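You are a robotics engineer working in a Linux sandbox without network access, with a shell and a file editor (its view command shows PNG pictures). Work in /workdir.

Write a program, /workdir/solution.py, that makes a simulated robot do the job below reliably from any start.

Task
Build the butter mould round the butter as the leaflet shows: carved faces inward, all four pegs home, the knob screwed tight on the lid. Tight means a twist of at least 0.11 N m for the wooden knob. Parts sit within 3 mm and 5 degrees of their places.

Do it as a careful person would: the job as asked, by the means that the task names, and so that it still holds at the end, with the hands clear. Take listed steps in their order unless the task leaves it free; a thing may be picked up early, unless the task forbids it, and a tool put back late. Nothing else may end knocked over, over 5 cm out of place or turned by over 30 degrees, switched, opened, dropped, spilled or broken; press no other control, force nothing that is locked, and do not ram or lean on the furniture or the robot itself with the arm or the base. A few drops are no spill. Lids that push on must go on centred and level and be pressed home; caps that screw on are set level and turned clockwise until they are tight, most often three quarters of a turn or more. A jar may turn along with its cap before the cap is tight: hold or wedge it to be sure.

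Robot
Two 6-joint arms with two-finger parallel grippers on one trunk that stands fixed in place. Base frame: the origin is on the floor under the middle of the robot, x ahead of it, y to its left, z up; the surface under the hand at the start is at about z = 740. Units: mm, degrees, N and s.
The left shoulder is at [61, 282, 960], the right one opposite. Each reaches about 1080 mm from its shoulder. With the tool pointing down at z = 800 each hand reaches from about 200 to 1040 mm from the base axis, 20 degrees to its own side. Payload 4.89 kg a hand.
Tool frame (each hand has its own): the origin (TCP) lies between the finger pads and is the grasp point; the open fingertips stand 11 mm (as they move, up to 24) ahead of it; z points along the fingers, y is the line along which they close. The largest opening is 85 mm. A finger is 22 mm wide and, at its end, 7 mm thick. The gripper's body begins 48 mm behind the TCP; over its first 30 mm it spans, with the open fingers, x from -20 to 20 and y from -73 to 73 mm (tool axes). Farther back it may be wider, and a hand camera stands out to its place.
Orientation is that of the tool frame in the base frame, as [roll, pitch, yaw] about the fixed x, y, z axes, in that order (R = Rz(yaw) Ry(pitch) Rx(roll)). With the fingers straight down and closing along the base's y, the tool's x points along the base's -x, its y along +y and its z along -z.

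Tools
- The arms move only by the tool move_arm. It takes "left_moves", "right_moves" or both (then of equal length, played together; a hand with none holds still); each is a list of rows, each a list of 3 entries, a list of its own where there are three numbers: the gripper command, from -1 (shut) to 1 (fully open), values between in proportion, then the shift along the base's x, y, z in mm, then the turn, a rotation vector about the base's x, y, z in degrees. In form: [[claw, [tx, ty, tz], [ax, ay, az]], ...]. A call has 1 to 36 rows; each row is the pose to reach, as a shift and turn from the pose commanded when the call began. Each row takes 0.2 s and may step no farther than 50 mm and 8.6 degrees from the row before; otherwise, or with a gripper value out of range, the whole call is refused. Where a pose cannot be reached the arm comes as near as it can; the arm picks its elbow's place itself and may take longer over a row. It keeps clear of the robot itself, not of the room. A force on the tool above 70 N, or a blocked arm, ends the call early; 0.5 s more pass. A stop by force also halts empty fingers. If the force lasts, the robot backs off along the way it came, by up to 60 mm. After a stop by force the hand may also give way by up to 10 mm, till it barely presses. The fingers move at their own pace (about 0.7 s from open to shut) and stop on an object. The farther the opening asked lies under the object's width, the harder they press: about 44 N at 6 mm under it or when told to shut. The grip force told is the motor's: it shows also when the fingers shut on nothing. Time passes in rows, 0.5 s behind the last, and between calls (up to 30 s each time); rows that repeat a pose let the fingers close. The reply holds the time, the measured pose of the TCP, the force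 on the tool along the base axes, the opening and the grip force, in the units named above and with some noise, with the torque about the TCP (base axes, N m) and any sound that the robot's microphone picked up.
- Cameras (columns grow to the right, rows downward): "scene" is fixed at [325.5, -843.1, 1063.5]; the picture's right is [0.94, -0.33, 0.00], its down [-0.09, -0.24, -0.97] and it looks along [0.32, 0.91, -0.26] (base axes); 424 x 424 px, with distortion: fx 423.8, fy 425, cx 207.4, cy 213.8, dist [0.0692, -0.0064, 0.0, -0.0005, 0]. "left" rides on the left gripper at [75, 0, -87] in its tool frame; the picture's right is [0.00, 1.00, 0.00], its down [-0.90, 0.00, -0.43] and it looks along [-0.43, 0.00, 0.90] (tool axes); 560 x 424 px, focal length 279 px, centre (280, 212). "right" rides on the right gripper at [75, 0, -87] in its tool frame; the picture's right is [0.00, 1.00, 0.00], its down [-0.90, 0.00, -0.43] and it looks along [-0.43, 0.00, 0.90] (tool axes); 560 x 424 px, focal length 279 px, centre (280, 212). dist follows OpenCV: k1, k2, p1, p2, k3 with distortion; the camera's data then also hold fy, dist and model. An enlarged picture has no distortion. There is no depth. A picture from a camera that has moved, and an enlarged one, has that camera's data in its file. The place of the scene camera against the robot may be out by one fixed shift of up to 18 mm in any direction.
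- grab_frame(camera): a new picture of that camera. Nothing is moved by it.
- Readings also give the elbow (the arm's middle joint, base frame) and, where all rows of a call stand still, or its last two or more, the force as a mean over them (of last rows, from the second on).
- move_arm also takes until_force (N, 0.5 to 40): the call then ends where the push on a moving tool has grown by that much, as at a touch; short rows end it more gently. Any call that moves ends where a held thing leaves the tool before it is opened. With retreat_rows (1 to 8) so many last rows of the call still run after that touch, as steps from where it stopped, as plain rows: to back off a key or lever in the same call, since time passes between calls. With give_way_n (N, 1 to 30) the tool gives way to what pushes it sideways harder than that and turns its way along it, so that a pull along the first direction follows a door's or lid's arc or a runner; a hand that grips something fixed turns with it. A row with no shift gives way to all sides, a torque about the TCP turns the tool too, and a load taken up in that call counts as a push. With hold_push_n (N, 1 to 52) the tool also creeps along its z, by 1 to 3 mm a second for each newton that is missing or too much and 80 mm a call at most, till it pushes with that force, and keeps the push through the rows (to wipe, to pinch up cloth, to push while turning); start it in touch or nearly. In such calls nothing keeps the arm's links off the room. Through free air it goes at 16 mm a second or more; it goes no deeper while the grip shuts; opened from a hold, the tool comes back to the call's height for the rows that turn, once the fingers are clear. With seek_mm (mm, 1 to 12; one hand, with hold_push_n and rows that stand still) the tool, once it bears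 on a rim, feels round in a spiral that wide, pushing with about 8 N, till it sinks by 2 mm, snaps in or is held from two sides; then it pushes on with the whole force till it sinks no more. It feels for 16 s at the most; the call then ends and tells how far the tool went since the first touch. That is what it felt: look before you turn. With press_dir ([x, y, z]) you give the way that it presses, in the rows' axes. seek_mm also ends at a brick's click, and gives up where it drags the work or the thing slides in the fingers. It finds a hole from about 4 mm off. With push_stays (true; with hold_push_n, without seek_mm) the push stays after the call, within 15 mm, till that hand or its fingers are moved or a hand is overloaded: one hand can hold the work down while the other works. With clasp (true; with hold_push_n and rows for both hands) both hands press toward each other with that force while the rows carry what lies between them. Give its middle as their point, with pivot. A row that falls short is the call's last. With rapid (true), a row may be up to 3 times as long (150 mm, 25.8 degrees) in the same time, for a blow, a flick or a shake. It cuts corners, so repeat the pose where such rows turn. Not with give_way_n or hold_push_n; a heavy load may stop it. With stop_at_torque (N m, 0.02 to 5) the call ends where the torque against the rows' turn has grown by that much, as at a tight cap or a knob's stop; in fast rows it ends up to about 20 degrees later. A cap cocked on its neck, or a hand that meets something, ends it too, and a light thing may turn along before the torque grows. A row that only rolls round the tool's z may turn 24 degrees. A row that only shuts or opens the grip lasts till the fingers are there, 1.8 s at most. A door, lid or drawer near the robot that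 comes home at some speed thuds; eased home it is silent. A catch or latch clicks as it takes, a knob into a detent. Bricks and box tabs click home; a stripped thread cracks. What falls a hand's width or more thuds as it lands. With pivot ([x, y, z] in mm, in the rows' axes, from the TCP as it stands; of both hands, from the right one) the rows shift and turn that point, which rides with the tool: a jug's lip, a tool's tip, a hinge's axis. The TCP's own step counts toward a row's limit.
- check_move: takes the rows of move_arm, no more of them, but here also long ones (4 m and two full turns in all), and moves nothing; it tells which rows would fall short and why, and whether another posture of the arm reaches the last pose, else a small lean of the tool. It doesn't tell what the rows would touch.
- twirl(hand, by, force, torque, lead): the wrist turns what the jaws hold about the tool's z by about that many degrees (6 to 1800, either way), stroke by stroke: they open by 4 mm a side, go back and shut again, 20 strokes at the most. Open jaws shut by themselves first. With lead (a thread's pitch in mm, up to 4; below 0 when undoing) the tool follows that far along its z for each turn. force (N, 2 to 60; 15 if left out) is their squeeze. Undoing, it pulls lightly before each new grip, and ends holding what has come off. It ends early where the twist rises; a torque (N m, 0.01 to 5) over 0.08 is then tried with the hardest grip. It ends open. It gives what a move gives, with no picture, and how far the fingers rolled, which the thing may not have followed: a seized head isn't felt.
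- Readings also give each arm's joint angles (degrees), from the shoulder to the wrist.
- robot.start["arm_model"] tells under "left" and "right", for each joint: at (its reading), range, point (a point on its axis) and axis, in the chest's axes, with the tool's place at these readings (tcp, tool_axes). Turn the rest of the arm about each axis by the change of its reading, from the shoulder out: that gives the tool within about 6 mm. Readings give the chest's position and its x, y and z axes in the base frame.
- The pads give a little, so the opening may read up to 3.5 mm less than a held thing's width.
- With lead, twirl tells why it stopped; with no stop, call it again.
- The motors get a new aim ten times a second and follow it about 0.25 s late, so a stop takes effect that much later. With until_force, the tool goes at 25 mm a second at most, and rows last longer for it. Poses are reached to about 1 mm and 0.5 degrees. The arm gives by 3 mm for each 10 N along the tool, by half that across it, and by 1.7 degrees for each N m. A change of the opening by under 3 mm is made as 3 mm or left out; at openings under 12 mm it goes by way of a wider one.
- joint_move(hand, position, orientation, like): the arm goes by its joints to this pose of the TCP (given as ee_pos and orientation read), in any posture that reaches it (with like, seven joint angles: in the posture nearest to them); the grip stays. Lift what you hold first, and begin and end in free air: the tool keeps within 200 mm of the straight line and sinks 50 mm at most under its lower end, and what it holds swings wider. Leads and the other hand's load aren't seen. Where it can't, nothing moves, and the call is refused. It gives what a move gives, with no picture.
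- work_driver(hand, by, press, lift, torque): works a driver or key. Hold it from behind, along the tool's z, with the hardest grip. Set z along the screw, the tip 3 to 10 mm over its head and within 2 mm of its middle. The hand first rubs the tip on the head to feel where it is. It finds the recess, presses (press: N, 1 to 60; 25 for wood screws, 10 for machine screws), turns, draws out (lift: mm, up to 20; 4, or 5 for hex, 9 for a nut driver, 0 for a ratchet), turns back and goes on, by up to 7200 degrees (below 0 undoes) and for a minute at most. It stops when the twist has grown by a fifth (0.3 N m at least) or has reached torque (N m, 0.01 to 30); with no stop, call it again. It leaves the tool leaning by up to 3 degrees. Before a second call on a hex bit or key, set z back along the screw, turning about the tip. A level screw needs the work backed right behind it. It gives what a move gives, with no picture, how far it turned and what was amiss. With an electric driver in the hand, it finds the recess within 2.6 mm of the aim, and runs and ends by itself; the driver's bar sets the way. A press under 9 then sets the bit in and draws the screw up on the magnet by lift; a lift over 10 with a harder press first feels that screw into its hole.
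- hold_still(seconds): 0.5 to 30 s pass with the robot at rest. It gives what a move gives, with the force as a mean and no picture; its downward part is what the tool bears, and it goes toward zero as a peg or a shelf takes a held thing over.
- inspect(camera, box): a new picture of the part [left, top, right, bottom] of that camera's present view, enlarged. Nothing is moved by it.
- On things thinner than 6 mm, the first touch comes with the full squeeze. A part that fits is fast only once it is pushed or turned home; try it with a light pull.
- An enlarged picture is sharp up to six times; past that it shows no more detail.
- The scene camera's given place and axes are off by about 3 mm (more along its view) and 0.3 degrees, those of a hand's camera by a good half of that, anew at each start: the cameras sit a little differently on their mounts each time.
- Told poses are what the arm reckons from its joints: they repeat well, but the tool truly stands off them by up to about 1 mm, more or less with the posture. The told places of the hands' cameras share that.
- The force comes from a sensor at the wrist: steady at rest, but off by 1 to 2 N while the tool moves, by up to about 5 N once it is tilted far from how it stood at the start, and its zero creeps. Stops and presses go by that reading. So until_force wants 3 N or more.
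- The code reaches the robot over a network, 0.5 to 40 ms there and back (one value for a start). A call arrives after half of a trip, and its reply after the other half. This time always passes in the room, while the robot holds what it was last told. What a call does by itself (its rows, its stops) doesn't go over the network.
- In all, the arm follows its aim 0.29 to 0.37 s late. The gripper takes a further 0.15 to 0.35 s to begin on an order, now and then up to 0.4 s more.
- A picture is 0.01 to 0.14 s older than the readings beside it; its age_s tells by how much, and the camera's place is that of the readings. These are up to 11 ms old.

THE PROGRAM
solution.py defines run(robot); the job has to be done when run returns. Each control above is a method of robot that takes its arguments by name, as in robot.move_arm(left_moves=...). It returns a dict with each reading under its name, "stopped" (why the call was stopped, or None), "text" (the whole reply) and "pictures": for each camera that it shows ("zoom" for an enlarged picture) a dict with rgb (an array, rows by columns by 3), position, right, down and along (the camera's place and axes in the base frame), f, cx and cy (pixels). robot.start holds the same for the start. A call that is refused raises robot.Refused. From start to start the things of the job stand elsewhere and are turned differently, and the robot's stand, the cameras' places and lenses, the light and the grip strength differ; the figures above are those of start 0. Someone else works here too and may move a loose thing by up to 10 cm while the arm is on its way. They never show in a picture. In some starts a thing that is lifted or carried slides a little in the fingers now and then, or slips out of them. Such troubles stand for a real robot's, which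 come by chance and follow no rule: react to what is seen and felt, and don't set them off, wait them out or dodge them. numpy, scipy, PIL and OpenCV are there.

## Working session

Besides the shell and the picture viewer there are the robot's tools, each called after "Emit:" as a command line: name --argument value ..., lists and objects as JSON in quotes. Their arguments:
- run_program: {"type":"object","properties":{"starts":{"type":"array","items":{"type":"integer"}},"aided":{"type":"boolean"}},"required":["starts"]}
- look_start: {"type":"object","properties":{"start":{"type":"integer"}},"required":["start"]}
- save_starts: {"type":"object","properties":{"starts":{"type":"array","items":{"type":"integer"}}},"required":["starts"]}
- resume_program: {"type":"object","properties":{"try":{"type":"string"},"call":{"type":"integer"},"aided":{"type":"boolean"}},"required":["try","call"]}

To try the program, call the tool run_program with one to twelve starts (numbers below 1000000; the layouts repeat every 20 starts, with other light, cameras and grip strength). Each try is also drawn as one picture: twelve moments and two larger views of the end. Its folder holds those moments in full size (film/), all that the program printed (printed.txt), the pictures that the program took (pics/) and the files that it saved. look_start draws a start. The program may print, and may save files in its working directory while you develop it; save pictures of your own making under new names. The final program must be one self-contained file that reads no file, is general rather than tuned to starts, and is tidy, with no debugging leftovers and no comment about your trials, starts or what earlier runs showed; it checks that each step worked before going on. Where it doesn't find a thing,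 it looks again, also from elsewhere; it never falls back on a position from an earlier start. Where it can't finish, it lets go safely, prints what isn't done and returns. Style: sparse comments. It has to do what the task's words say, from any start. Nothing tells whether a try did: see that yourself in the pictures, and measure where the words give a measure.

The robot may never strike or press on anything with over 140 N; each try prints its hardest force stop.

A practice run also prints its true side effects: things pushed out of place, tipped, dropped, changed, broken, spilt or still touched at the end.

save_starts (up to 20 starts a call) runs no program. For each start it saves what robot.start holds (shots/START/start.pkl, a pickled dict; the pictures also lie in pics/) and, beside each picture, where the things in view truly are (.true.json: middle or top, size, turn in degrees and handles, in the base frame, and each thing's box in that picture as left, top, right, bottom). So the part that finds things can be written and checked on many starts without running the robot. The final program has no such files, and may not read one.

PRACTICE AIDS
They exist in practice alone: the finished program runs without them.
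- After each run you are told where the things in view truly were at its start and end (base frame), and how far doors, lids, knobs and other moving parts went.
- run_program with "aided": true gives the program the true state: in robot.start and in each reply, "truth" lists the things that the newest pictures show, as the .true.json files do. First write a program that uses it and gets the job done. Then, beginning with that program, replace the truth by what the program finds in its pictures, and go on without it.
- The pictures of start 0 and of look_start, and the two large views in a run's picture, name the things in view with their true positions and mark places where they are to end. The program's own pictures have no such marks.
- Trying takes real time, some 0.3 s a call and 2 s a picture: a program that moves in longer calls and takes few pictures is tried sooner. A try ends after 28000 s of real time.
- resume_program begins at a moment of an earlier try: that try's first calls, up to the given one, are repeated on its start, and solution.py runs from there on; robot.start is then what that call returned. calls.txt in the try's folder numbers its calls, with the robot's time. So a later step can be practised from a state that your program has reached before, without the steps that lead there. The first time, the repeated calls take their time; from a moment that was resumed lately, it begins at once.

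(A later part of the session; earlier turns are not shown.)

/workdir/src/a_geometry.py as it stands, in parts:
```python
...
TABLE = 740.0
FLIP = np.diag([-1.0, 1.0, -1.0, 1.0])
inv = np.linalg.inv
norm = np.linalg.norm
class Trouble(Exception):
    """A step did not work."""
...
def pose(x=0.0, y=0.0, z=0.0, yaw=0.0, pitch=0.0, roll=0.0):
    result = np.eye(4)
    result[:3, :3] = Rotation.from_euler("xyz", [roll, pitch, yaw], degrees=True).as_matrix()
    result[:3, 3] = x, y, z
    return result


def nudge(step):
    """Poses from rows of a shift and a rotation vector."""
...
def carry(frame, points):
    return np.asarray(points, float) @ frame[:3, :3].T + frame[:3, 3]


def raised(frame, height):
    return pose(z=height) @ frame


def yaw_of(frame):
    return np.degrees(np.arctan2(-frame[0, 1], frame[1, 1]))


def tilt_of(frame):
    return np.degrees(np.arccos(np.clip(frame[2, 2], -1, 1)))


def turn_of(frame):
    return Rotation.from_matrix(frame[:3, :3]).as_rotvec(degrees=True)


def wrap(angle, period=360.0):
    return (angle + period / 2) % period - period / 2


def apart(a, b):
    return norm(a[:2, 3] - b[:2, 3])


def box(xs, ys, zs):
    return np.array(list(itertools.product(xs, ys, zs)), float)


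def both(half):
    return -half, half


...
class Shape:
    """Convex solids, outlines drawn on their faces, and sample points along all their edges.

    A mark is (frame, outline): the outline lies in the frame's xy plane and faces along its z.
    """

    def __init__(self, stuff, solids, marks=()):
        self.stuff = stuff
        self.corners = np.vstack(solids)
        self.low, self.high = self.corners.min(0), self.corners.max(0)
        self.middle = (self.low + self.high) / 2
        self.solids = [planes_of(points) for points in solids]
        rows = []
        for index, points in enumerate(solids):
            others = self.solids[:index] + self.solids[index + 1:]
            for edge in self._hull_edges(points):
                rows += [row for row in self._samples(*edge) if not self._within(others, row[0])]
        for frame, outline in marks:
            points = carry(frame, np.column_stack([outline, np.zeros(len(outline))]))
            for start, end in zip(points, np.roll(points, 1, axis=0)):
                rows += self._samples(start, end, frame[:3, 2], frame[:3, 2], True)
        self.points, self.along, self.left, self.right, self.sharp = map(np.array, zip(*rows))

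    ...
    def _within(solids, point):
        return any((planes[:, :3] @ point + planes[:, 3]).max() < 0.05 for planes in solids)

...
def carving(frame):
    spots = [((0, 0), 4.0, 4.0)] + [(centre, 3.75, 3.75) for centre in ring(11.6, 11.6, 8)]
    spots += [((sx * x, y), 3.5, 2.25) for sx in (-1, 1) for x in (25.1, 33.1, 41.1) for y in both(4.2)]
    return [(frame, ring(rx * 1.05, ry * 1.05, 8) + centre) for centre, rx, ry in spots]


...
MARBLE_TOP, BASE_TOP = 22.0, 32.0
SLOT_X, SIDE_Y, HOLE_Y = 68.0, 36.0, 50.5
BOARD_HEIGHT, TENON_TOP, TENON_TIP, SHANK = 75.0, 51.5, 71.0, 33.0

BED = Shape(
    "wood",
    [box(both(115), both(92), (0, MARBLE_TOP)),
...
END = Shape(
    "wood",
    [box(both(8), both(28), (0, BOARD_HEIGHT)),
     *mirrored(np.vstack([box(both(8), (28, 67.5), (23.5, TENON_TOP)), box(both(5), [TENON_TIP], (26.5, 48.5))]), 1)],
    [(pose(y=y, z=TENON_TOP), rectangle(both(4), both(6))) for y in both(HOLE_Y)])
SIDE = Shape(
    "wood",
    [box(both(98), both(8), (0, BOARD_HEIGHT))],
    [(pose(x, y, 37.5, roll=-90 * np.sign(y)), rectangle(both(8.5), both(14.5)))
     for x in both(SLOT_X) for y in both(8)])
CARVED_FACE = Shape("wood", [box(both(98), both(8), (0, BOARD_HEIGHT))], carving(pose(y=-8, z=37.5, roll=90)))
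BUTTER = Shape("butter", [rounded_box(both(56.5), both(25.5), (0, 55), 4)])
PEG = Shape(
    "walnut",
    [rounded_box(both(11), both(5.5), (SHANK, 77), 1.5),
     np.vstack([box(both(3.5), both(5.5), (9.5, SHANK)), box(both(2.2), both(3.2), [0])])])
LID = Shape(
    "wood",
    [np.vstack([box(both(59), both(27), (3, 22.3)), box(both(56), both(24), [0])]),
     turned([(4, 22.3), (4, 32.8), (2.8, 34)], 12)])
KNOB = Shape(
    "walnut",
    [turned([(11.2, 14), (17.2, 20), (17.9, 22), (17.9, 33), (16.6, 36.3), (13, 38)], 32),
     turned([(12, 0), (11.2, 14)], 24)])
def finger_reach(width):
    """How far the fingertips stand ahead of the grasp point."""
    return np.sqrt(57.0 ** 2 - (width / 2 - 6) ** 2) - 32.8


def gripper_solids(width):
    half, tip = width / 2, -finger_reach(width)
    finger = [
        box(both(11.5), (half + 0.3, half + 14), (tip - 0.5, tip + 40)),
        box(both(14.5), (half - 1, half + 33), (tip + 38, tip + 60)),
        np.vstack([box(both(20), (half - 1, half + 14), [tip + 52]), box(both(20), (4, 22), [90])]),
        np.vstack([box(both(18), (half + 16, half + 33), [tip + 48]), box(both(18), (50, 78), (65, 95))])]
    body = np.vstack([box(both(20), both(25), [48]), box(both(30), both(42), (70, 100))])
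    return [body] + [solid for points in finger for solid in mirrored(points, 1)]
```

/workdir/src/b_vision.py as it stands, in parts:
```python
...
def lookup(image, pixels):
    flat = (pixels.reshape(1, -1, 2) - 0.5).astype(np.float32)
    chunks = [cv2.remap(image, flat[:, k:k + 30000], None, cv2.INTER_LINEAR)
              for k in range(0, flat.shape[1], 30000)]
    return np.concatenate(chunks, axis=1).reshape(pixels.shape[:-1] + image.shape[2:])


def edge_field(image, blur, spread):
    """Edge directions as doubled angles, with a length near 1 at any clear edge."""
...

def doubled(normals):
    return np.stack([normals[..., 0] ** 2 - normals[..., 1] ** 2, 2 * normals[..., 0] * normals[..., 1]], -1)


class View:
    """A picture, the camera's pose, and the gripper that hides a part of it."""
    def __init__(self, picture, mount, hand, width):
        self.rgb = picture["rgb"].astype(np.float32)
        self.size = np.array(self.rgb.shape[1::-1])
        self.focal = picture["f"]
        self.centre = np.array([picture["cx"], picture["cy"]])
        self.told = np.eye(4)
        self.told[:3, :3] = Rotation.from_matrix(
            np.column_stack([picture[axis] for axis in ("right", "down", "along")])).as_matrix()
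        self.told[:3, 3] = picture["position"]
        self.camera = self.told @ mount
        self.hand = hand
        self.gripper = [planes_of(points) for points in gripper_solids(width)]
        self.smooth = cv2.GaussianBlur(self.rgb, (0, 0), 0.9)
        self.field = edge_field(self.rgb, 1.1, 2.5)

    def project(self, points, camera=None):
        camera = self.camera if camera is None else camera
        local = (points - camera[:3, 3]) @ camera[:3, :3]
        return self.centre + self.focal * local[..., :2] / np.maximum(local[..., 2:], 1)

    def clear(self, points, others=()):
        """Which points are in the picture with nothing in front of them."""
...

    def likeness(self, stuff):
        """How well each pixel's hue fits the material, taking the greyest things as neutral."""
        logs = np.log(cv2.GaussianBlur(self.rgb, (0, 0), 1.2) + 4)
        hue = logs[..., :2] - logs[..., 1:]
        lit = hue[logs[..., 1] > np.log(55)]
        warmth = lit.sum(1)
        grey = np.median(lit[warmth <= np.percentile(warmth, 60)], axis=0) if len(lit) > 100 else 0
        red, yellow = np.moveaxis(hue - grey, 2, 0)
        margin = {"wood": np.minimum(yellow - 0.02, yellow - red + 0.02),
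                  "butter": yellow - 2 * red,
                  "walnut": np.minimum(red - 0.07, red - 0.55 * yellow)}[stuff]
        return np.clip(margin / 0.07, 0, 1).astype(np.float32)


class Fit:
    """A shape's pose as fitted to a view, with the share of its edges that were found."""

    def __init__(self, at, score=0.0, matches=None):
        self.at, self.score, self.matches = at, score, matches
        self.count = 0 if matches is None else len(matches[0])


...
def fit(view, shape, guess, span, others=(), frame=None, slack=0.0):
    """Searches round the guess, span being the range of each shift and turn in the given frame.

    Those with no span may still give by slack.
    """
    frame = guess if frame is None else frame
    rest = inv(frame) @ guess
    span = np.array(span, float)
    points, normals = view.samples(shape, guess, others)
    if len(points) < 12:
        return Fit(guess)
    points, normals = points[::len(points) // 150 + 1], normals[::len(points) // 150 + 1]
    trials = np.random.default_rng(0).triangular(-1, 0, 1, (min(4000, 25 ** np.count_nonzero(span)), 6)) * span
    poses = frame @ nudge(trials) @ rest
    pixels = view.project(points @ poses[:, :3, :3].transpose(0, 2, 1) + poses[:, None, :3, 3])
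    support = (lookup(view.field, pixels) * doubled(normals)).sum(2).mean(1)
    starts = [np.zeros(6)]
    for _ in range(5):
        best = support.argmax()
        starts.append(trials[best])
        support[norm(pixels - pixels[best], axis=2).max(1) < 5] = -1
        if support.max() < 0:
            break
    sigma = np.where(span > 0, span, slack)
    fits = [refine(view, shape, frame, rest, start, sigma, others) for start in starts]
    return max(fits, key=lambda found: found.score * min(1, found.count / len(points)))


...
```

View /workdir/tmp/a.png

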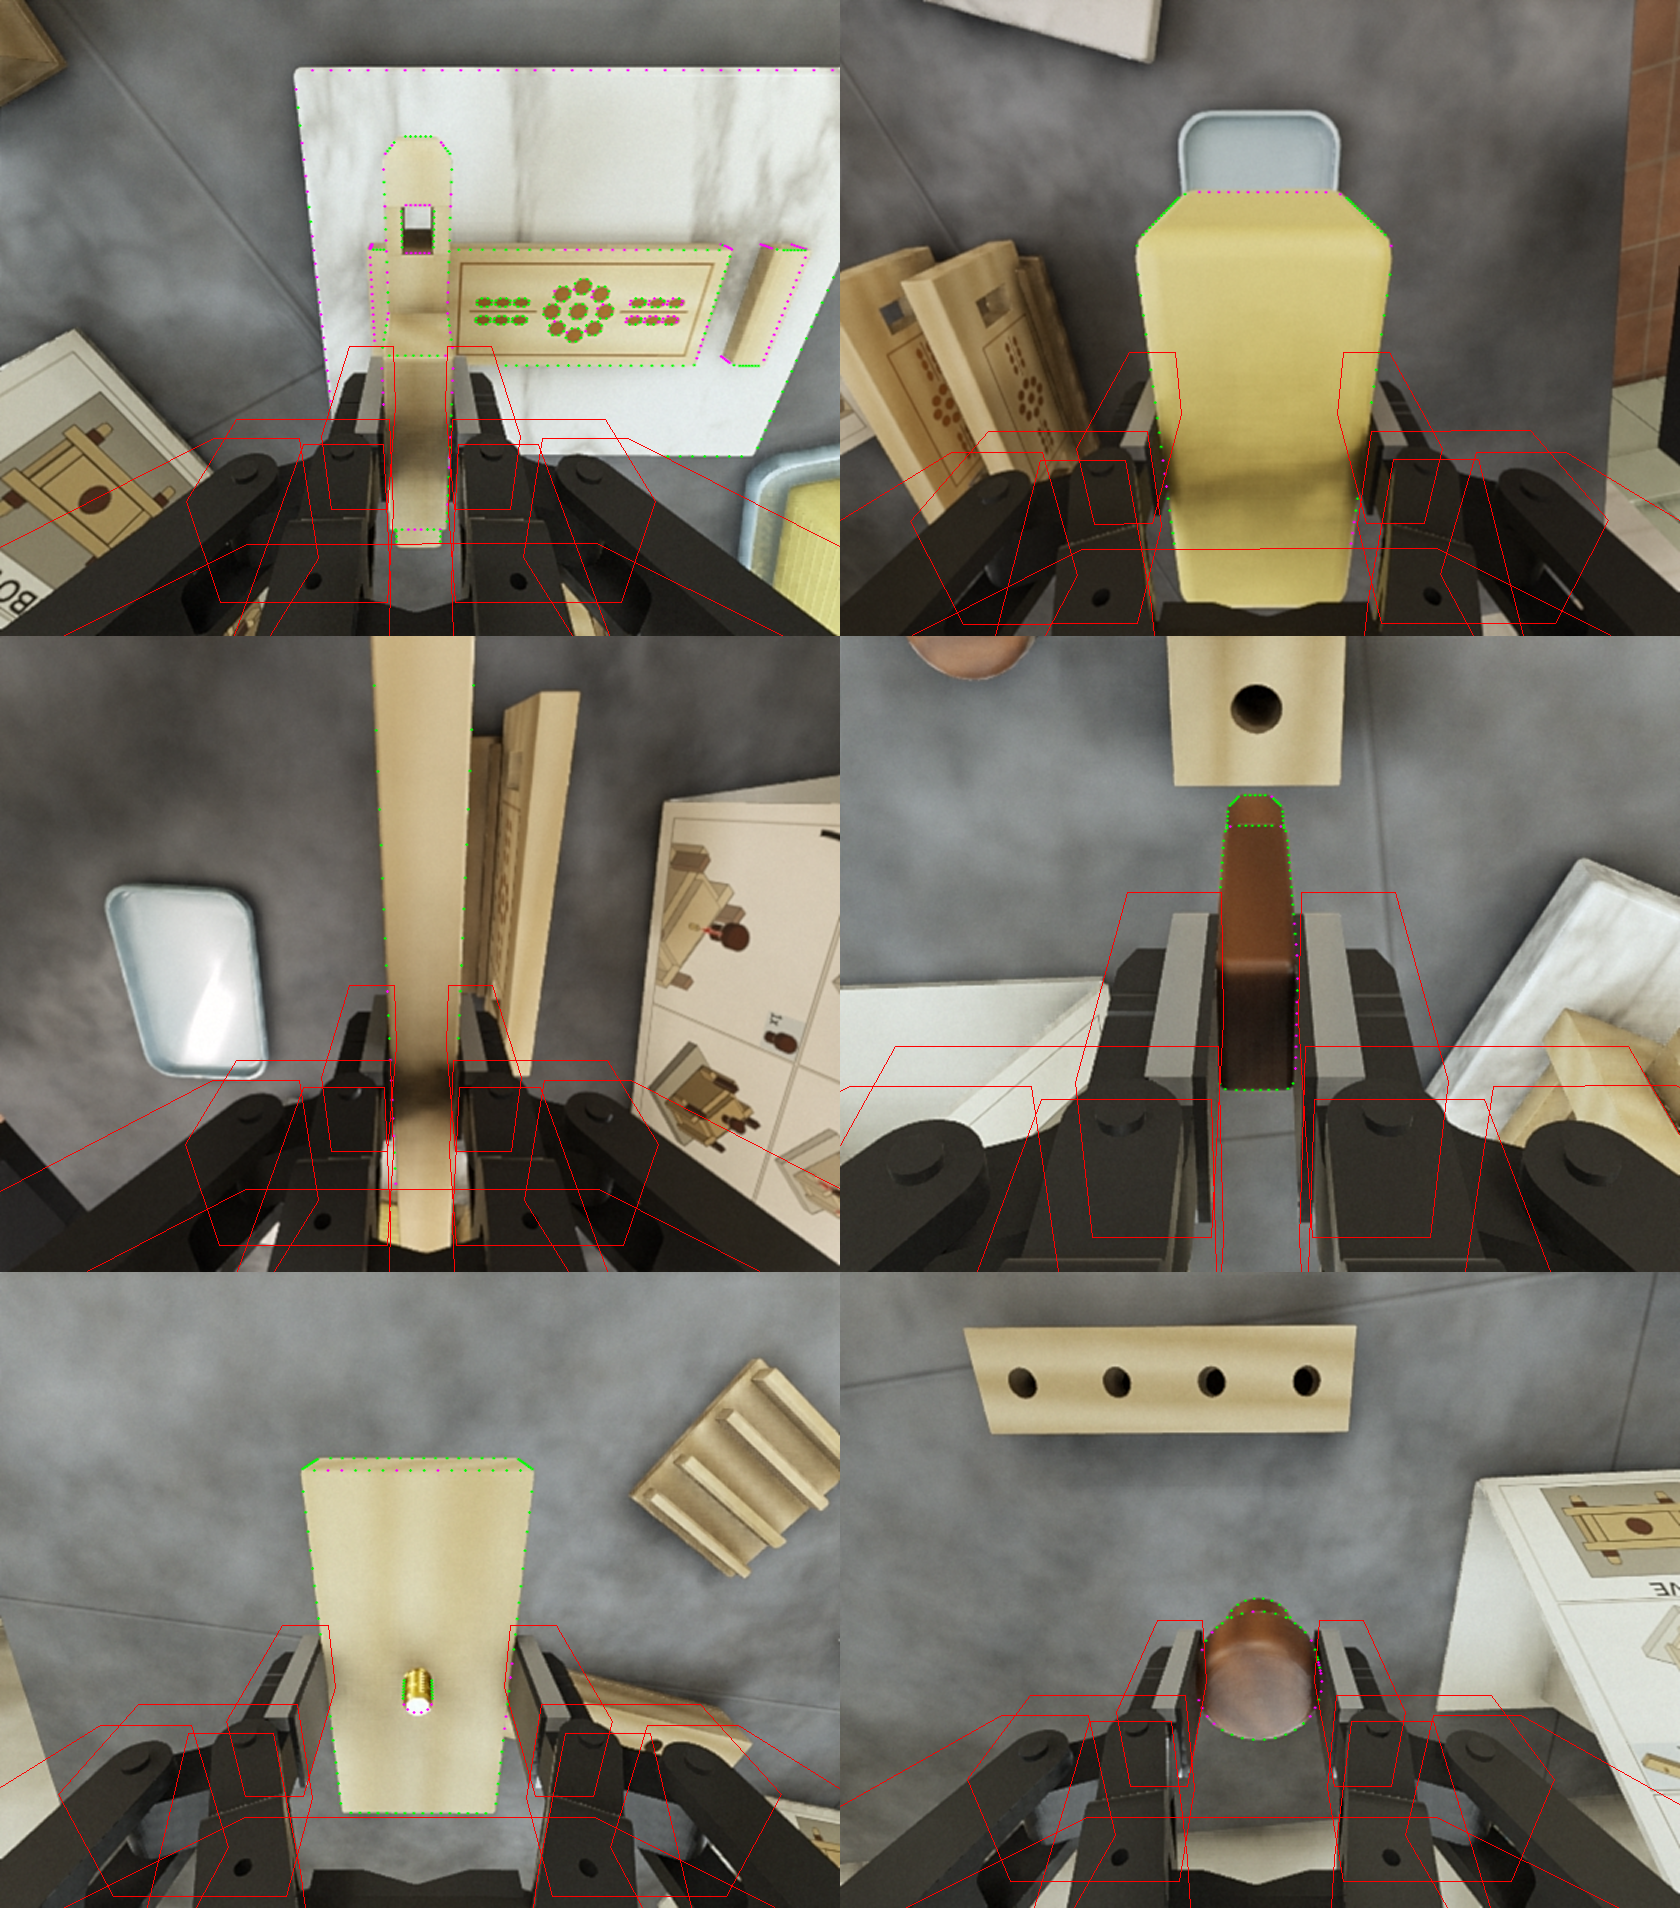

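```bash
cd /workdir; python3 - <<'E'
s=open('src/a_geometry.py').read()
s=s.replace("body = np.vstack([box(both(20), both(25), [48]), box(both(30), both(42), (70, 100))])","body = np.vstack([box(both(14), both(25), [49]), box(both(22), both(42), (70, 100))])")
s=s.replace('''    A mark is (frame, outline): the outline lies in the frame's xy plane and faces along its z.
    """

    def __init__(self, stuff, solids, marks=()):
        self.stuff = stuff
        self.corners = np.vstack(solids)
        self.low, self.high = self.corners.min(0), self.corners.max(0)
        self.middle = (self.low + self.high) / 2
''','''    A mark is (frame, outline): the outline lies in the frame's xy plane and faces along its z.
    The core is a cloud of inner points, at which the colour is checked.
    """

    def __init__(self, stuff, solids, marks=()):
        self.stuff = stuff
        self.corners = np.vstack(solids)
        low, high = self.corners.min(0), self.corners.max(0)
        self.middle = (low + high) / 2
        self.bounds = box(*zip(low, high))
''')
s=s.replace('''        rows = []
        for index, points in enumerate(solids):''','''        cloud = np.random.default_rng(0).uniform(low, high, (200, 3))
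        self.core = np.array([point for point in cloud if self._within(self.solids, point)])
        rows = []
        for index, points in enumerate(solids):''')
s=s.replace('''BED = Shape(
    "wood",''','''SLAB = Shape("stone", [box(both(115), both(92), (0, MARBLE_TOP))])
BED = Shape(
    "stone",''')
s=s.replace('''CARVED_FACE = Shape("wood", [box(both(98), both(8), (0, BOARD_HEIGHT))], carving(pose(y=-8, z=37.5, roll=90)))\n''','''CARVED_FACE = Shape("carving", [box(both(50), (-8, -7.99), (20, 55))], carving(pose(y=-8, z=37.5, roll=90)))\n''')
open('src/a_geometry.py','w').write(s)
s=open('src/b_vision.py').read()
a=s.index('    def likeness(');b=s.index('class Fit')
s=s[:a]+'''    def likeness(self, stuff):
        """How well each pixel's hue fits the material (0 to 1)."""
        red, yellow = self.hue
        margin = {"wood": np.minimum(yellow - 0.01, yellow - red + 0.06),
                  "butter": yellow - 2 * red,
                  "walnut": np.minimum(red - 0.07, red - 0.55 * yellow)}.get(stuff, np.ones_like(red))
        return np.clip(margin / 0.07, 0, 1).astype(np.float32)


'''+s[b:]
s=s.replace('''        self.field = edge_field(self.rgb, 1.1, 2.5)
''','''        self.field = edge_field(self.rgb, 1.1, 2.5)
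        self.hue = hue_of(self.smooth)
''')
s=s.replace('''def doubled(normals):''','''def hue_of(image):
    """Redness and yellowness of each pixel, taking the greyest things in view as neutral."""
    logs = np.log(image + 4)
    hue = logs[..., :2] - logs[..., 1:]
    lit = hue[image[..., 1] >= min(50, np.median(image[..., 1]))]
    warmth = lit.sum(1)
    return np.moveaxis(hue - np.median(lit[warmth <= np.percentile(warmth, 40)], axis=0), 2, 0)


def doubled(normals):''')
s=s.replace('''    return max(fits, key=lambda found: found.score * min(1, found.count / len(points)))
''','''    best = max(fits, key=lambda found: found.score * min(1, found.count / len(points)))
    core = carry(best.at, shape.core)
    core = core[view.clear(core, others)]
    if len(core):
        best.score *= min(1, lookup(view.likeness(shape.stuff), view.project(core)).mean() / 0.7)
    return best
''')
s+='''def calibrate(views, fits):
    """The camera's offset on its mount and the bed's pose that best explain several views of the bed."""
    start = pose(*fits[0].at[:2, 3], TABLE, yaw_of(fits[0].at))
    sigma = np.array([2, 2, 2, 0.25, 0.25, 0.25, 20, 20, 0.3, 0.08, 0.08, 5])

    def misses(values):
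        mount, bed = nudge(values[:6]), start @ nudge(values[6:])
        rows = []
        for view, found in zip(views, fits):
            points, normals, pixels, weight = found.matches
            miss = ((view.project(carry(bed, points), view.told @ mount) - pixels) * normals).sum(1)
            rows.append(miss * np.sqrt(weight))
        return np.concatenate(rows)

    values = least_squares(lambda v: np.concatenate([misses(v), 3 * v / sigma]), np.zeros(12)).x
    return nudge(values[:6]), start @ nudge(values[6:]), np.sqrt(np.mean(misses(values) ** 2))


'''
open('src/b_vision.py','w').write(s)
E
cat > src/c_hand.py <<'E'
# ---------------------------------------------------------------- hands

CRUISE = 965.0
WRIST_RANGE = 166.0


class Hand:
    """One arm: straight moves, the fingers and the camera."""

    def __init__(self, robot, side):
        self.robot, self.side = robot, side
        self.sign = 1 if side == "left" else -1
        self.mount = np.eye(4)
        self.read(robot.start)
        self.aim, self.opening = self.at, 85.0
        self.wide = self.view_of(robot.start["pictures"][side])
        self.lens = inv(self.at) @ self.wide.told
        self.load = None

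    def read(self, reply):
        side = self.side
        self.at = pose(*reply[side + "_ee_pos"], *reply[side + "_orientation"][::-1]) @ FLIP
        self.width = reply[side + "_grip_width"]
        self.stopped = reply["stopped"]

    def heading(self, target):
        """The yaw at which the last joint is at zero with the hand at the target."""
        x, y = target[0, 3] - 60, target[1, 3] - 420 * self.sign
        return np.degrees(np.arctan2(y, x) + self.sign * np.arcsin(127 / max(np.hypot(x, y), 150)))

    def wrist(self, target):
        return wrap(yaw_of(target) - self.heading(target))

    def easiest(self, targets):
        return min(targets, key=lambda target: abs(self.wrist(target)))

    def send(self, poses, **stops):
        claw = float(np.clip(self.opening / 42.5 - 1, -1, 1))
        rows = [[claw, (at[:3, 3] - self.aim[:3, 3]).tolist(), turn_of(at @ inv(self.aim)).tolist()] for at in poses]
        self.read(self.robot.move_arm(**{self.side + "_moves": rows}, **stops))

    def path(self, target, step):
        """Rows to the target that turn the way the wrist can go."""
        start = self.aim
        turn = self.heading(target) + self.wrist(target) - self.heading(start) - self.wrist(start)
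        lean = turn_of(pose(yaw=-turn) @ target @ inv(start))
        shift = target[:3, 3] - start[:3, 3]
        count = int(max(norm(shift) / step, (abs(turn) + norm(lean)) / 8)) + 1
        poses = []
        for share in np.arange(1, count + 1) / count:
            at = pose(yaw=turn * share) @ nudge(np.r_[0, 0, 0, lean * share]) @ start
            at[:3, 3] = start[:3, 3] + shift * share
            poses.append(at)
        return poses, 20 if abs(turn) > 150 else 34

    def go(self, target, step=45.0, settle=0):
        """Moves through free air."""
        for _ in range(6):
            poses, limit = self.path(target, step)
            self.send(poses[:limit] + poses[:limit][-1:] * settle)
            self.aim = poses[:limit][-1]
            if self.stopped:
                self.aim = self.at
                raise Trouble("the %s arm was stopped: %s" % (self.side, self.stopped))
            error = self.at[:3, 3] - self.aim[:3, 3]
            if norm(error) > 2 or norm(turn_of(self.at @ inv(self.aim))) > 1.2:
                self.aim = self.at
                continue
            self.aim = pose(*error / 3) @ self.aim
            if len(poses) <= limit:
                return
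        raise Trouble("the %s arm cannot reach its place" % self.side)

    def feel(self, target, force, step=4.0):
        """Moves until it touches something; returns how far short of the target it ended."""
        while True:
            poses, limit = self.path(target, step)
            self.send(poses[:limit], until_force=force)
            if self.stopped:
                way = target[:3, 3] - self.aim[:3, 3]
                way /= norm(way) + 1e-9
                self.aim = pose(*way * (way @ (self.at - self.aim)[:3, 3])) @ self.aim
                if "as was asked" not in self.stopped:
                    self.aim = self.at
                    raise Trouble("the %s arm was stopped: %s" % (self.side, self.stopped))
                return way @ (target - self.at)[:3, 3]
            self.aim = poses[:limit][-1]
            if len(poses) <= limit:
                return norm((target - self.at)[:3, 3])

    def grip(self, opening):
        self.opening = opening
        self.send([self.aim])

    def rise(self, height=CRUISE, step=45.0):
        if self.aim[2, 3] < height - 3:
            self.go(raised(self.aim, height - self.aim[2, 3]), step)

    def travel(self, target, opening=None):
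        """Goes up, across and down to the target, and comes to rest there."""
        if apart(self.aim, target) > 12 or norm(turn_of(target @ inv(self.aim))) > 12:
            self.rise()
            self.opening = self.opening if opening is None else opening
            if target[2, 3] < CRUISE - 3:
                self.go(raised(target, CRUISE - target[2, 3]))
        self.opening = self.opening if opening is None else opening
        self.go(target, settle=2)

    def park(self):
        self.travel(pose(400, 480 * self.sign, 1080), 85)

    def view_of(self, picture):
        return View(picture, self.mount, self.at, self.width)

    def look(self, points=None):
        """A picture, enlarged round the points if any are given."""
        if points is not None:
            pixels = self.wide.project(points, self.at @ self.lens)
            low, high = np.maximum(pixels.min(0) - 25, 0), np.minimum(pixels.max(0) + 25, self.wide.size)
            if (high - low).min() > 40 and ((high - low) / self.wide.size).max() < 0.8:
                reply = self.robot.inspect(camera=self.side, box=[int(edge) for edge in (*low, *high)])
                return self.view_of(reply["pictures"]["zoom"])
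        return self.view_of(self.robot.grab_frame(camera=self.side)["pictures"][self.side])


E
cat > src/d_job.py <<'E'
# ---------------------------------------------------------------- the job

class Kind:
    """A sort of part: how it stands at first and how it is gripped."""

    def __init__(self, name, shape, side, foot, width, tips, yaws, offset=0.0, squeeze=0.0):
        self.name, self.shape, self.side = name, shape, side
        self.rest = pose(z=TABLE + foot)
        self.width, self.squeeze = width, squeeze
        self.grasps = [pose(yaw=yaw) @ pose(offset, 0, tips + finger_reach(width)) for yaw in yaws]


END_BOARD = Kind("end board", END, "right", 8, 16, 45, (90, -90))
COLD_BUTTER = Kind("butter", BUTTER, "left", 4, 50, 22, (0, 180), squeeze=47)
CARVED_SIDE = Kind("carved side", SIDE, "left", 8, 16, 47, (0, 180), offset=-20)
LOCKING_PEG = Kind("peg", PEG, "right", 7, 11, 60.5, (0, 180))
MOULD_LID = Kind("lid", LID, "right", 0, 54, 12.8, (0, 180))
WOODEN_KNOB = Kind("knob", KNOB, "right", 0, 35.5, 19, range(0, 360, 15))

HALF_TURN = pose(yaw=180)
GOOD = 0.55
THREAD_PITCH = 1.25
KNOB_TORQUE = 0.22


class Load:
    """A held part and its pose in the hand."""

    def __init__(self, kind, grasp, source):
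        self.kind, self.source = kind, source
        self.seat = inv(grasp)


class Piece:
    """A part that is on the bed, and its pose in the bed's frame."""

    def __init__(self, shape, at, play):
        self.shape, self.at, self.play = shape, at, play
        self.score = 0.0


class Job:
    def __init__(self, robot):
        self.robot = robot
        self.hands = {side: Hand(robot, side) for side in ("left", "right")}
        self.bed = None
        self.pieces = {}
        self.leads = {}

    def take_turn(self, side):
        for name, hand in self.hands.items():
            if name != side:
                hand.park()
        return self.hands[side]

    # ---- looking

    def obstacles(self, hand, but=None):
        things = [(piece.shape, self.bed @ piece.at) for piece in self.pieces.values() if piece is not but]
        if hand.load:
            things.append((hand.load.kind.shape, hand.at @ hand.load.seat))
        return things

    @staticmethod
    def lookouts(hand, near=None):
        """Places to search from, nearest first."""
        spots = [(x, y * hand.sign, 1080, 0) for x, y in ((500, 280), (700, 280), (820, 400), (560, 20), (560, 500))]
        spots += [(x, y * hand.sign, 1040, 70 * hand.sign) for y in (420, 160) for x in (450, 620, 780)]
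        poses = [pose(*spot) for spot in spots]
        if near is not None:
            poses.insert(0, pose(*near[:2, 3], 1060))
        return poses

    def find_bed(self, hand):
        for lookout in self.lookouts(hand, pose(580, 0) if self.bed is None else self.bed):
            hand.travel(lookout, None if hand.load else 85)
            view = hand.look()
            held = self.obstacles(hand)[len(self.pieces):]
            for slab in detect(view, SLAB, pose(z=TABLE), lookout[:2, 3], 280, held, limit=4):
                guess = slab.at
                if self.bed is not None and abs(wrap(yaw_of(guess) - yaw_of(self.bed))) > 90:
                    guess = guess @ HALF_TURN
                built = [(piece.shape, guess @ piece.at) for piece in self.pieces.values()]
                found = fit(view, BED, guess, (5, 5, 2, 0, 0, 2), built + held)
                if found.score > GOOD and found.count > 50:
                    self.bed = pose(*found.at[:2, 3], TABLE, yaw_of(found.at))
                    return
        raise Trouble("the marble bed was not found")

    def calibrate_camera(self, hand):
        for _ in range(3):
            if self.bed is None:
                self.find_bed(hand)
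            poses = [self.bed @ pose(z=200, yaw=yaw) for yaw in (0, 90, 180, 270)]
            poses = sorted(sorted(poses, key=lambda at: abs(hand.wrist(at)))[:3], key=hand.wrist)
            views, fits = [], []
            hand.travel(poses[0], 85)
            for at in poses:
                hand.go(at, settle=2)
                views.append(hand.look())
                fits.append(fit(views[-1], BED, self.bed, (7, 7, 4, 0, 0, 2), slack=0.7))
            if min(found.score for found in fits) > GOOD:
                mount, bed, error = calibrate(views, fits)
                if error < 0.6:
                    hand.mount, self.bed = mount, pose(*bed[:2, 3], TABLE, yaw_of(bed))
                    return
            self.bed = None
        raise Trouble("the %s camera could not be calibrated" % hand.side)

    def measure(self, hand, view, names=()):
        """Updates the bed and the named pieces from a view; False if the bed is not where it was."""
        found = fit(view, BED, self.bed, (4, 4, 0, 0, 0, 1.5), self.obstacles(hand))
        if found.score < GOOD - 0.1 or found.count < 25:
            return False
        self.bed = found.at
        for name in names:
            piece = self.pieces[name]
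            found = fit(view, piece.shape, self.bed @ piece.at, piece.play, self.obstacles(hand, piece))
            piece.score = found.score
            if found.score > GOOD - 0.1:
                piece.at = inv(self.bed) @ found.at
        return True

    def review(self, hand, names=None):
        """Measures the mould from above."""
        for _ in range(3):
            hand.travel(hand.easiest([self.bed @ pose(z=215, yaw=yaw) for yaw in (0, 180)]), 85)
            if self.measure(hand, hand.look(), list(self.pieces) if names is None else names):
                return
            self.find_bed(hand)
        raise Trouble("the mould could not be measured")

    def on_mould(self, at):
        local = inv(self.bed) @ at
        return abs(local[0, 3]) < 110 and abs(local[1, 3]) < 90

    # ---- picking

    def candidates(self, hand, kind):
        """Places where such a part seems to be: those seen before, then from a search."""
        leads = self.leads.setdefault(kind, [])
        lookouts = self.lookouts(hand)
        while leads or lookouts:
            if leads:
                yield leads.pop(0)
                continue
            lookout = lookouts.pop(0)
            hand.travel(lookout, 85)
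            fits = detect(hand.look(), kind.shape, kind.rest, lookout[:2, 3], 330, self.obstacles(hand),
                          turns=1 if kind.shape is KNOB else 180, limit=8)
            leads += [found.at for found in fits
                      if found.score > GOOD + 0.05 and found.count > 40 and not self.on_mould(found.at)]
            if kind is CARVED_SIDE:
                leads.sort(key=lambda at: at[0, 3])

    def carved_way(self, hand, at):
        """The side's pose with its carved face toward its -y, or None if no carving shows."""
        for guess in sorted((at, at @ HALF_TURN), key=lambda face: -face[0, 1]):
            hand.travel(guess @ pose(0, -90, 190, 90), 85)
            view = hand.look(carry(guess, SIDE.bounds))
            if fit(view, CARVED_FACE, guess, (4, 3, 2, 0, 0, 2)).score > GOOD - 0.1:
                return guess
        return None

    def fetch(self, hand, kind, goals):
        """Finds and picks up a part, with a grasp that lets the wrist bring it to one of the goals."""
        for at in self.candidates(hand, kind):
            if kind is CARVED_SIDE:
                at = self.carved_way(hand, at)
                if at is None:
                    continue
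            grasp = min(kind.grasps, key=lambda g: max(
                abs(hand.wrist(at @ g)), min(abs(hand.wrist(self.bed @ goal @ g)) for goal in goals)))
            at = self.close_in(hand, kind, at, grasp)
            if at is not None:
                return self.pick(hand, kind, at, grasp)
        raise Trouble("no %s was found" % kind.name)

    def close_in(self, hand, kind, at, grasp):
        """Measures the part from just above it."""
        clearance = kind.shape.bounds[:, 2].max() - grasp[2, 3] + 50
        hand.travel(raised(at @ grasp, clearance), kind.width + 16)
        view = hand.look(carry(at, kind.shape.bounds))
        found = fit(view, kind.shape, at, (7, 7, 0, 0, 0, 0 if kind.shape is KNOB else 6), self.obstacles(hand))
        return found.at if found.score > GOOD else None

    def pick(self, hand, kind, at, grasp):
        target = at @ grasp
        hand.go(raised(target, kind.shape.bounds[:, 2].max() - grasp[2, 3] + 30))
        if hand.feel(target, 6, 5) > 2:
            raise Trouble("the fingers met something beside the %s" % kind.name)
        hand.grip(kind.squeeze)
        if abs(hand.width - kind.width) > 2:
            hand.grip(kind.width + 16)
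            raise Trouble("the fingers missed the %s" % kind.name)
        hand.load = Load(kind, inv(at) @ hand.at, at)
        hand.go(raised(hand.aim, 40), 15)
        hand.rise()

    def check_load(self, hand, view):
        """Measures how the part sits in the fingers."""
        load = hand.load
        if abs(hand.width - load.kind.width) < 2:
            for span in ((4, 0, 4, 0, 5, 0), (15, 0, 15, 0, 25, 0)):
                found = fit(view, load.kind.shape, hand.at @ load.seat, span, frame=hand.at, slack=0.6)
                if found.score > GOOD + 0.1:
                    break
            if found.score > GOOD - 0.1:
                load.seat = inv(hand.at) @ found.at
                return
        raise Trouble("the %s is not in the fingers" % load.kind.name)

    # ---- placing

    def hover(self, hand, goal, height, names=(), turns=(0, 180), focus=None):
        """Holds the part above its goal, measures both, and returns the hand's pose at the goal.

        goal() gives the part's place in the bed's frame from the latest measurements.
        """
        def target():
            return hand.easiest([self.bed @ goal() @ pose(yaw=yaw) @ inv(hand.load.seat) for yaw in turns])

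        for _ in range(5):
            before = target()
            hand.travel(raised(before, height))
            view = hand.look(None if focus is None else carry(self.bed @ goal(), focus))
            self.check_load(hand, view)
            if not self.measure(hand, view, names):
                self.find_bed(hand)
                continue
            change = inv(before) @ target()
            if norm(change[:3, 3]) < 3 and norm(turn_of(change)) < 2:
                return target()
        raise Trouble("the %s does not come to rest over its place" % hand.load.kind.name)

    @staticmethod
    def lower(hand, target, start, force=6.0):
        """Lowers the part onto its seat from start mm above it; True if it got there."""
        hand.go(raised(target, start), 20, settle=1)
        short = hand.feel(raised(target, 4), force, 3)
        if short < 1.5:
            short = hand.feel(raised(target, -2.5), force, 1.2) - 2.5
            return short < 2
        return False

    @staticmethod
    def release(hand):
        hand.grip(hand.load.kind.width + 10)
        hand.load = None
        hand.go(raised(hand.aim, 35), 15)

    def seat(self, hand, goal, height, start, force=6.0, **options):
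        """Brings the held part down into its place, measuring again where it sticks on the way."""
        for _ in range(4):
            target = self.hover(hand, goal, height, **options)
            if self.lower(hand, target, start, force):
                return target
            hand.go(raised(target, height), 15)
        raise Trouble("the %s does not go into its place" % hand.load.kind.name)

    def confirm(self, hand, name, piece, tolerance):
        wanted = piece.at
        self.pieces[name] = piece
        self.review(hand)
        off = inv(wanted) @ piece.at
        if piece.score < GOOD - 0.1 or (np.abs(off[:2, 3]) > tolerance).any() or abs(yaw_of(off)) > 4:
            del self.pieces[name]
            raise Trouble("%s is not in its place" % name)

    def add_end(self, hand, sx):
        place = pose(SLOT_X * sx, 0, MARBLE_TOP)
        if not hand.load:
            self.fetch(hand, END_BOARD, [place, place @ HALF_TURN])
        self.seat(hand, lambda: place, 28, 16)
        self.release(hand)
        self.confirm(hand, "end %+d" % sx, Piece(END, place, (1.5, 8, 0, 0, 0, 2)), (2, 5))

    def add_butter(self, hand):
        place = pose(z=BASE_TOP)
        if not hand.load:
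            self.fetch(hand, COLD_BUTTER, [place, place @ HALF_TURN])
        self.seat(hand, lambda: place, 80, 70, force=5)
        self.release(hand)
        self.confirm(hand, "butter", Piece(BUTTER, place, (5, 5, 0, 0, 0, 4)), (2.5, 2))

    def ends(self):
        return [self.pieces["end %+d" % sx].at for sx in (1, -1)]

    def add_side(self, hand, sy):
        def place(y):
            x = np.clip(np.mean([end[0, 3] for end in self.ends()]), -0.5, 0.5)
            return pose(x, sy * y, MARBLE_TOP, 0 if sy > 0 else 180)

        def clear_of_tenons():
            return place(max(sy * end[1, 3] for end in self.ends()) + TENON_TIP + 12)

        if not hand.load:
            self.fetch(hand, CARVED_SIDE, [clear_of_tenons()])
        self.seat(hand, clear_of_tenons, 80, 60, force=4, names=("end +1", "end -1"), turns=(0,))
        threaded = place(max(sy * end[1, 3] for end in self.ends()) + 58)
        shift = (self.bed @ threaded - self.bed @ clear_of_tenons())[:3, 3]
        hand.feel(pose(*shift[:2], hand.at[2, 3] - hand.aim[2, 3] + 0.2) @ hand.aim, 6, 3)
        self.release(hand)
        self.confirm(hand, "side %+d" % sy, Piece(SIDE, threaded, (3, 8, 0, 0, 0, 3)), (2, 8))

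    def push_side(self, hand, sy):
        """Pushes a side home with the fingertips, level with the base so that it does not tip."""
        piece = self.pieces["side %+d" % sy]
        lean, opening = 13.0, 45.0

        def fingertips(y, z):
            frame = self.bed @ pose(0, sy * (y + 8 + 10.6), z + 1.7, roll=-sy * lean)
            return hand.easiest([frame @ pose(z=finger_reach(opening), yaw=yaw) for yaw in (90, -90)])

        start = sy * piece.at[1, 3] + 7
        hand.travel(fingertips(start, MARBLE_TOP + 80), opening)
        hand.feel(fingertips(start, MARBLE_TOP + 5), 6, 5)
        if hand.feel(fingertips(start, MARBLE_TOP - 2.5), 4, 1.2) > 5:
            raise Trouble("the fingers met something beside the side")
        level = MARBLE_TOP + (hand.at - fingertips(start, MARBLE_TOP))[2, 3] + 1.8
        hand.go(fingertips(start, level))
        hand.feel(fingertips(SIDE_Y + 3, level), 8, 3)
        hand.feel(fingertips(SIDE_Y - 1.5, level), 5, 1)
        hand.go(fingertips(start, level + 5), 15)
        piece.at = pose(piece.at[0, 3], sy * SIDE_Y, MARBLE_TOP, 0 if sy > 0 else 180)
        self.review(hand)

    def slack(self, sy):
        """How far the side stands out from home, or hides the holes, at its worse end."""
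        side = self.pieces["side %+d" % sy].at
        faces = sorted(carry(side, [(x, 8, 0) for x in both(SLOT_X)]), key=lambda point: -point[0])
        return max(sy * face[1] - SIDE_Y - 8 - min(0, sy * end[1, 3]) for face, end in zip(faces, self.ends()))

    def close_sides(self, hand):
        for _ in range(6):
            worst = max((1, -1), key=lambda sy: self.slack(sy) - 0.01 * sy * self.ends()[0][1, 3])
            if self.slack(worst) < 1.4:
                return
            self.push_side(hand, max((1, -1), key=lambda sy: sy * self.pieces["side %+d" % sy].at[1, 3]))
        if max(self.slack(1), self.slack(-1)) > 2.5:
            raise Trouble("the sides do not close")

    def add_peg(self, hand, sx, sy):
        end, side = "end %+d" % sx, "side %+d" % sy

        def hole():
            x, y, _ = carry(self.pieces[end].at, (0, sy * HOLE_Y, 0))
            face = sy * carry(self.pieces[side].at, (sy * x, 8, 0))[1]
            y = np.clip((face + sy * y + 6) / 2, sy * y - 0.5, sy * y + 1.5)
            return pose(x, sy * y, MARBLE_TOP + TENON_TOP - SHANK)

        if not hand.load:
            self.fetch(hand, LOCKING_PEG, [hole(), hole() @ HALF_TURN])
        self.seat(hand, hole, 65, 60, force=14, names=(end, side))
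        self.release(hand)
        self.confirm(hand, "peg %+d %+d" % (sx, sy), Piece(PEG, hole(), (3, 3, 0, 0, 0, 4)), (2.5, 2.5))

    def add_lid(self, hand):
        walls = ("end +1", "end -1", "side +1", "side -1")

        def opening():
            sides = [self.pieces[name].at for name in walls[2:]]
            return pose(np.mean([end[0, 3] for end in self.ends()]), np.mean([side[1, 3] for side in sides]),
                        BASE_TOP + 55.3, np.mean([wrap(yaw_of(side), 180) for side in sides]))

        if not hand.load:
            self.fetch(hand, MOULD_LID, [opening(), opening() @ HALF_TURN])
        self.seat(hand, opening, 45, 15, names=walls)
        self.release(hand)
        self.confirm(hand, "lid", Piece(LID, opening(), (3, 3, 0, 0, 0, 3)), (2.5, 2.5))

    def add_knob(self, hand):
        def stud():
            return self.pieces["lid"].at @ pose(z=29.8)

        if not hand.load:
            self.fetch(hand, WOODEN_KNOB, [stud(), stud() @ HALF_TURN])
        seat = hand.load.seat
        hand.load.seat = seat @ pose(yaw=-yaw_of(seat))
        self.seat(hand, stud, 40, 9, force=5, names=("lid",))
        start, hand.load = hand.at, None
        for _ in range(8):
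            reply = self.robot.twirl(hand=hand.side, by=720, force=15, torque=KNOB_TORQUE, lead=THREAD_PITCH)
            hand.read(reply)
            hand.aim, hand.opening = hand.at, hand.width
            if "rose to the torque" in reply["text"]:
                break
            hand.go(raised(start, hand.at[2, 3] - start[2, 3]), settle=1)
        else:
            raise Trouble("the knob does not tighten")
        hand.go(raised(hand.aim, 35), 15)
        self.confirm(hand, "knob", Piece(KNOB, self.pieces["lid"].at @ pose(z=22.3), (3, 3, 0, 0, 0, 0)), (2.5, 2.5))

    # ---- the whole

    def attempt(self, step, hand, *where):
        for tries_left in range(3, -1, -1):
            try:
                return step(hand, *where)
            except Trouble as trouble:
                if not tries_left:
                    raise
                print("Trying again:", trouble)
                if hand.load and "not in the fingers" in str(trouble) or hand.load and hand.width < hand.load.kind.width - 2:
                    hand.load = None
                hand.rise()

    def build(self):
        left = self.take_turn("left")
        self.calibrate_camera(left)
        right = self.take_turn("right")
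        self.calibrate_camera(right)
        for sx in (1, -1):
            self.attempt(self.add_end, right, sx)
        self.take_turn("left")
        self.attempt(self.add_butter, left)
        for sy in (1, -1):
            self.attempt(self.add_side, left, sy)
            self.attempt(self.push_side, left, sy)
        self.attempt(self.close_sides, left)
        self.take_turn("right")
        for sx, sy in ((1, 1), (-1, -1), (1, -1), (-1, 1)):
            self.attempt(self.add_peg, right, sx, sy)
        self.attempt(self.add_lid, right)
        self.attempt(self.add_knob, right)
        right.park()


def run(robot):
    job = Job(robot)
    try:
        job.build()
        print("The mould is built.")
    except (Trouble, robot.Refused) as trouble:
        print("Not finished:", trouble)
E
cat > src/z_debug.py <<'E'


# ---- development hooks
import pickle, time, sys
np.set_printoptions(precision=1, suppress=True, linewidth=200)
_D = dict(n=0, view=None, truth=None, depth=0, t=0, calls=0, fits=[], t0=time.time())
_NAMES = {id(v): k for k, v in list(globals().items()) if isinstance(v, Shape)}
def _v6(T): return np.r_[T[:3, 3], yaw_of(T), tilt_of(T)]
def _flush():
    if _D['view'] is not None:
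        pickle.dump(dict(_D['view'], fits=_D['fits']), open('v%03d.pkl' % _D['n'], 'wb'))
    _D['fits'] = []
_view_of = Hand.view_of
def view_of(self, picture):
    _flush(); _D['n'] += 1
    _D['view'] = dict(pic={k: v for k, v in picture.items()}, mount=self.mount, hand=self.at, width=self.width, truth=_D['truth'], side=self.side)
    print('  view %d t=%.0f call %d %s at' % (_D['n'], _D['t'], _D['calls'], self.side), _v6(self.at), 'w', self.width, 'f %.0f' % picture['f'])
    return _view_of(self, picture)
Hand.view_of = view_of
_TN = dict(BED='marble bed', SLAB='marble bed', END='end board', SIDE='carved side', BUTTER='cold butter', PEG='locking peg', LID='mould lid', KNOB='wooden knob')
def _err(shape, at):
    c = carry(at, shape.middle); n = _NAMES.get(id(shape))
    tt = [t for t in _D['truth'] or [] if t['name'] == _TN.get(n)]
    if not tt: return ''
    t = min(tt, key=lambda t: norm(c - t['centre']))
    return 'err %s yaw %.1f tilt %s' % (c - t['centre'], wrap(yaw_of(at) - t['yaw'], 180), t['tilt'])
_fit = fit
def fit(view, shape, guess, span, others=(), frame=None, *a, **k):
    f = _fit(view, shape, guess, span, others, frame, *a, **k)
    if not _D['depth']:
        fr = guess if frame is None else frame
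        d = inv(fr) @ f.at @ inv(guess) @ fr
        print('    fit %-6s %.2f/%d d' % (_NAMES.get(id(shape)), f.score, f.count), np.r_[d[:3, 3], turn_of(d)], _err(shape, f.at))
        _D['fits'].append(dict(name=_NAMES.get(id(shape)), at=f.at, score=f.score, matches=f.matches, guess=guess, span=span, frame=frame, others=[(_NAMES.get(id(s)), T) for s, T in others], k=k))
    return f
_detect = detect
def detect(view, shape, *a, **k):
    _D['depth'] += 1
    fs = _detect(view, shape, *a, **k)
    _D['depth'] -= 1
    print('    detect', _NAMES.get(id(shape)), *['%.2f/%d@%d,%d' % (f.score, f.count, *f.at[:2, 3]) for f in fs])
    _D['fits'] += [dict(name=_NAMES.get(id(shape)), at=f.at, score=f.score, matches=f.matches, det=True) for f in fs]
    return fs
_cal = calibrate
def calibrate(v, f):
    m, b, e = _cal(v, f); print('    calib', m[:3, 3], turn_of(m).round(2).tolist(), _v6(b), 'rms %.2f' % e); return m, b, e
_feel = Hand.feel
def feel(self, target, force, *a, **k):
    r = _feel(self, target, force, *a, **k); print('    feel short %.1f' % r, 'STOP' if self.stopped else '', 'off', (self.at - target)[:3, 3], 'F', _D['F'][self.side], 'call', _D['calls']); return r
Hand.feel = feel
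def _wrapm(name):
    o = getattr(Job, name)
    def w(self, hand, *a, **k):
        print('>', name, hand.side, *[x for x in a if isinstance(x, (int, str))], 't=%.0f call %d real %.0f' % (_D['t'], _D['calls'], time.time() - _D['t0']))
        r = o(self, hand, *a, **k)
        if name == 'review': print('   ', *['%s %s' % (n, _v6(p.at)[[0, 1, 3]]) for n, p in self.pieces.items()])
        return r
    setattr(Job, name, w)
for _n in dir(Job):
    if _n.startswith('add_') or _n in ('push_side', 'review', 'fetch', 'calibrate_camera', 'find_bed', 'close_sides', 'stand_up', 'set_aside'): _wrapm(_n)
class _Spy:
    def __init__(s, r): s._r = r; s.start = r.start; s.Refused = r.Refused
    def __getattr__(s, n):
        def call(**k):
            r = getattr(s._r, n)(**k); _D['calls'] += 1
            if r.get('pictures'): _D['truth'] = r.get('truth')
            if 't' in r: _D['t'] = r['t']
            if 'left_force' in r: _D['F'] = dict(left=r['left_force'], right=r['right_force'])
            ex = [l for l in r['text'].split('\n') if not l.startswith(('left', 'right', 'chest', 't:')) and 'as was asked' not in l and 'of its own' not in l and l]
            if ex and n not in ('grab_frame', 'inspect'): print('    !! call', _D['calls'], 't', _D['t'], n, ex, r.get('left_grip_width'), r.get('right_grip_width'))
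            return r
        return call
_run = run
def run(robot):
    _D['truth'] = robot.start.get('truth')
    try: _run(_Spy(robot))
    finally:
        _flush(); print('real %.0f' % (time.time() - _D['t0']))
E
cat > build.sh <<'E'
#!/bin/bash
cd /workdir
cat src/a_geometry.py src/b_vision.py src/c_hand.py src/d_job.py > solution.py
[ "$1" = final ] || cat src/z_debug.py >> solution.py
[ -n "$2" ] && cat $2 >> solution.py
python3 -c "import solution" && wc -l solution.py
E
chmod +x build.sh; ./build.sh
```

```text
1115 solution.py
```

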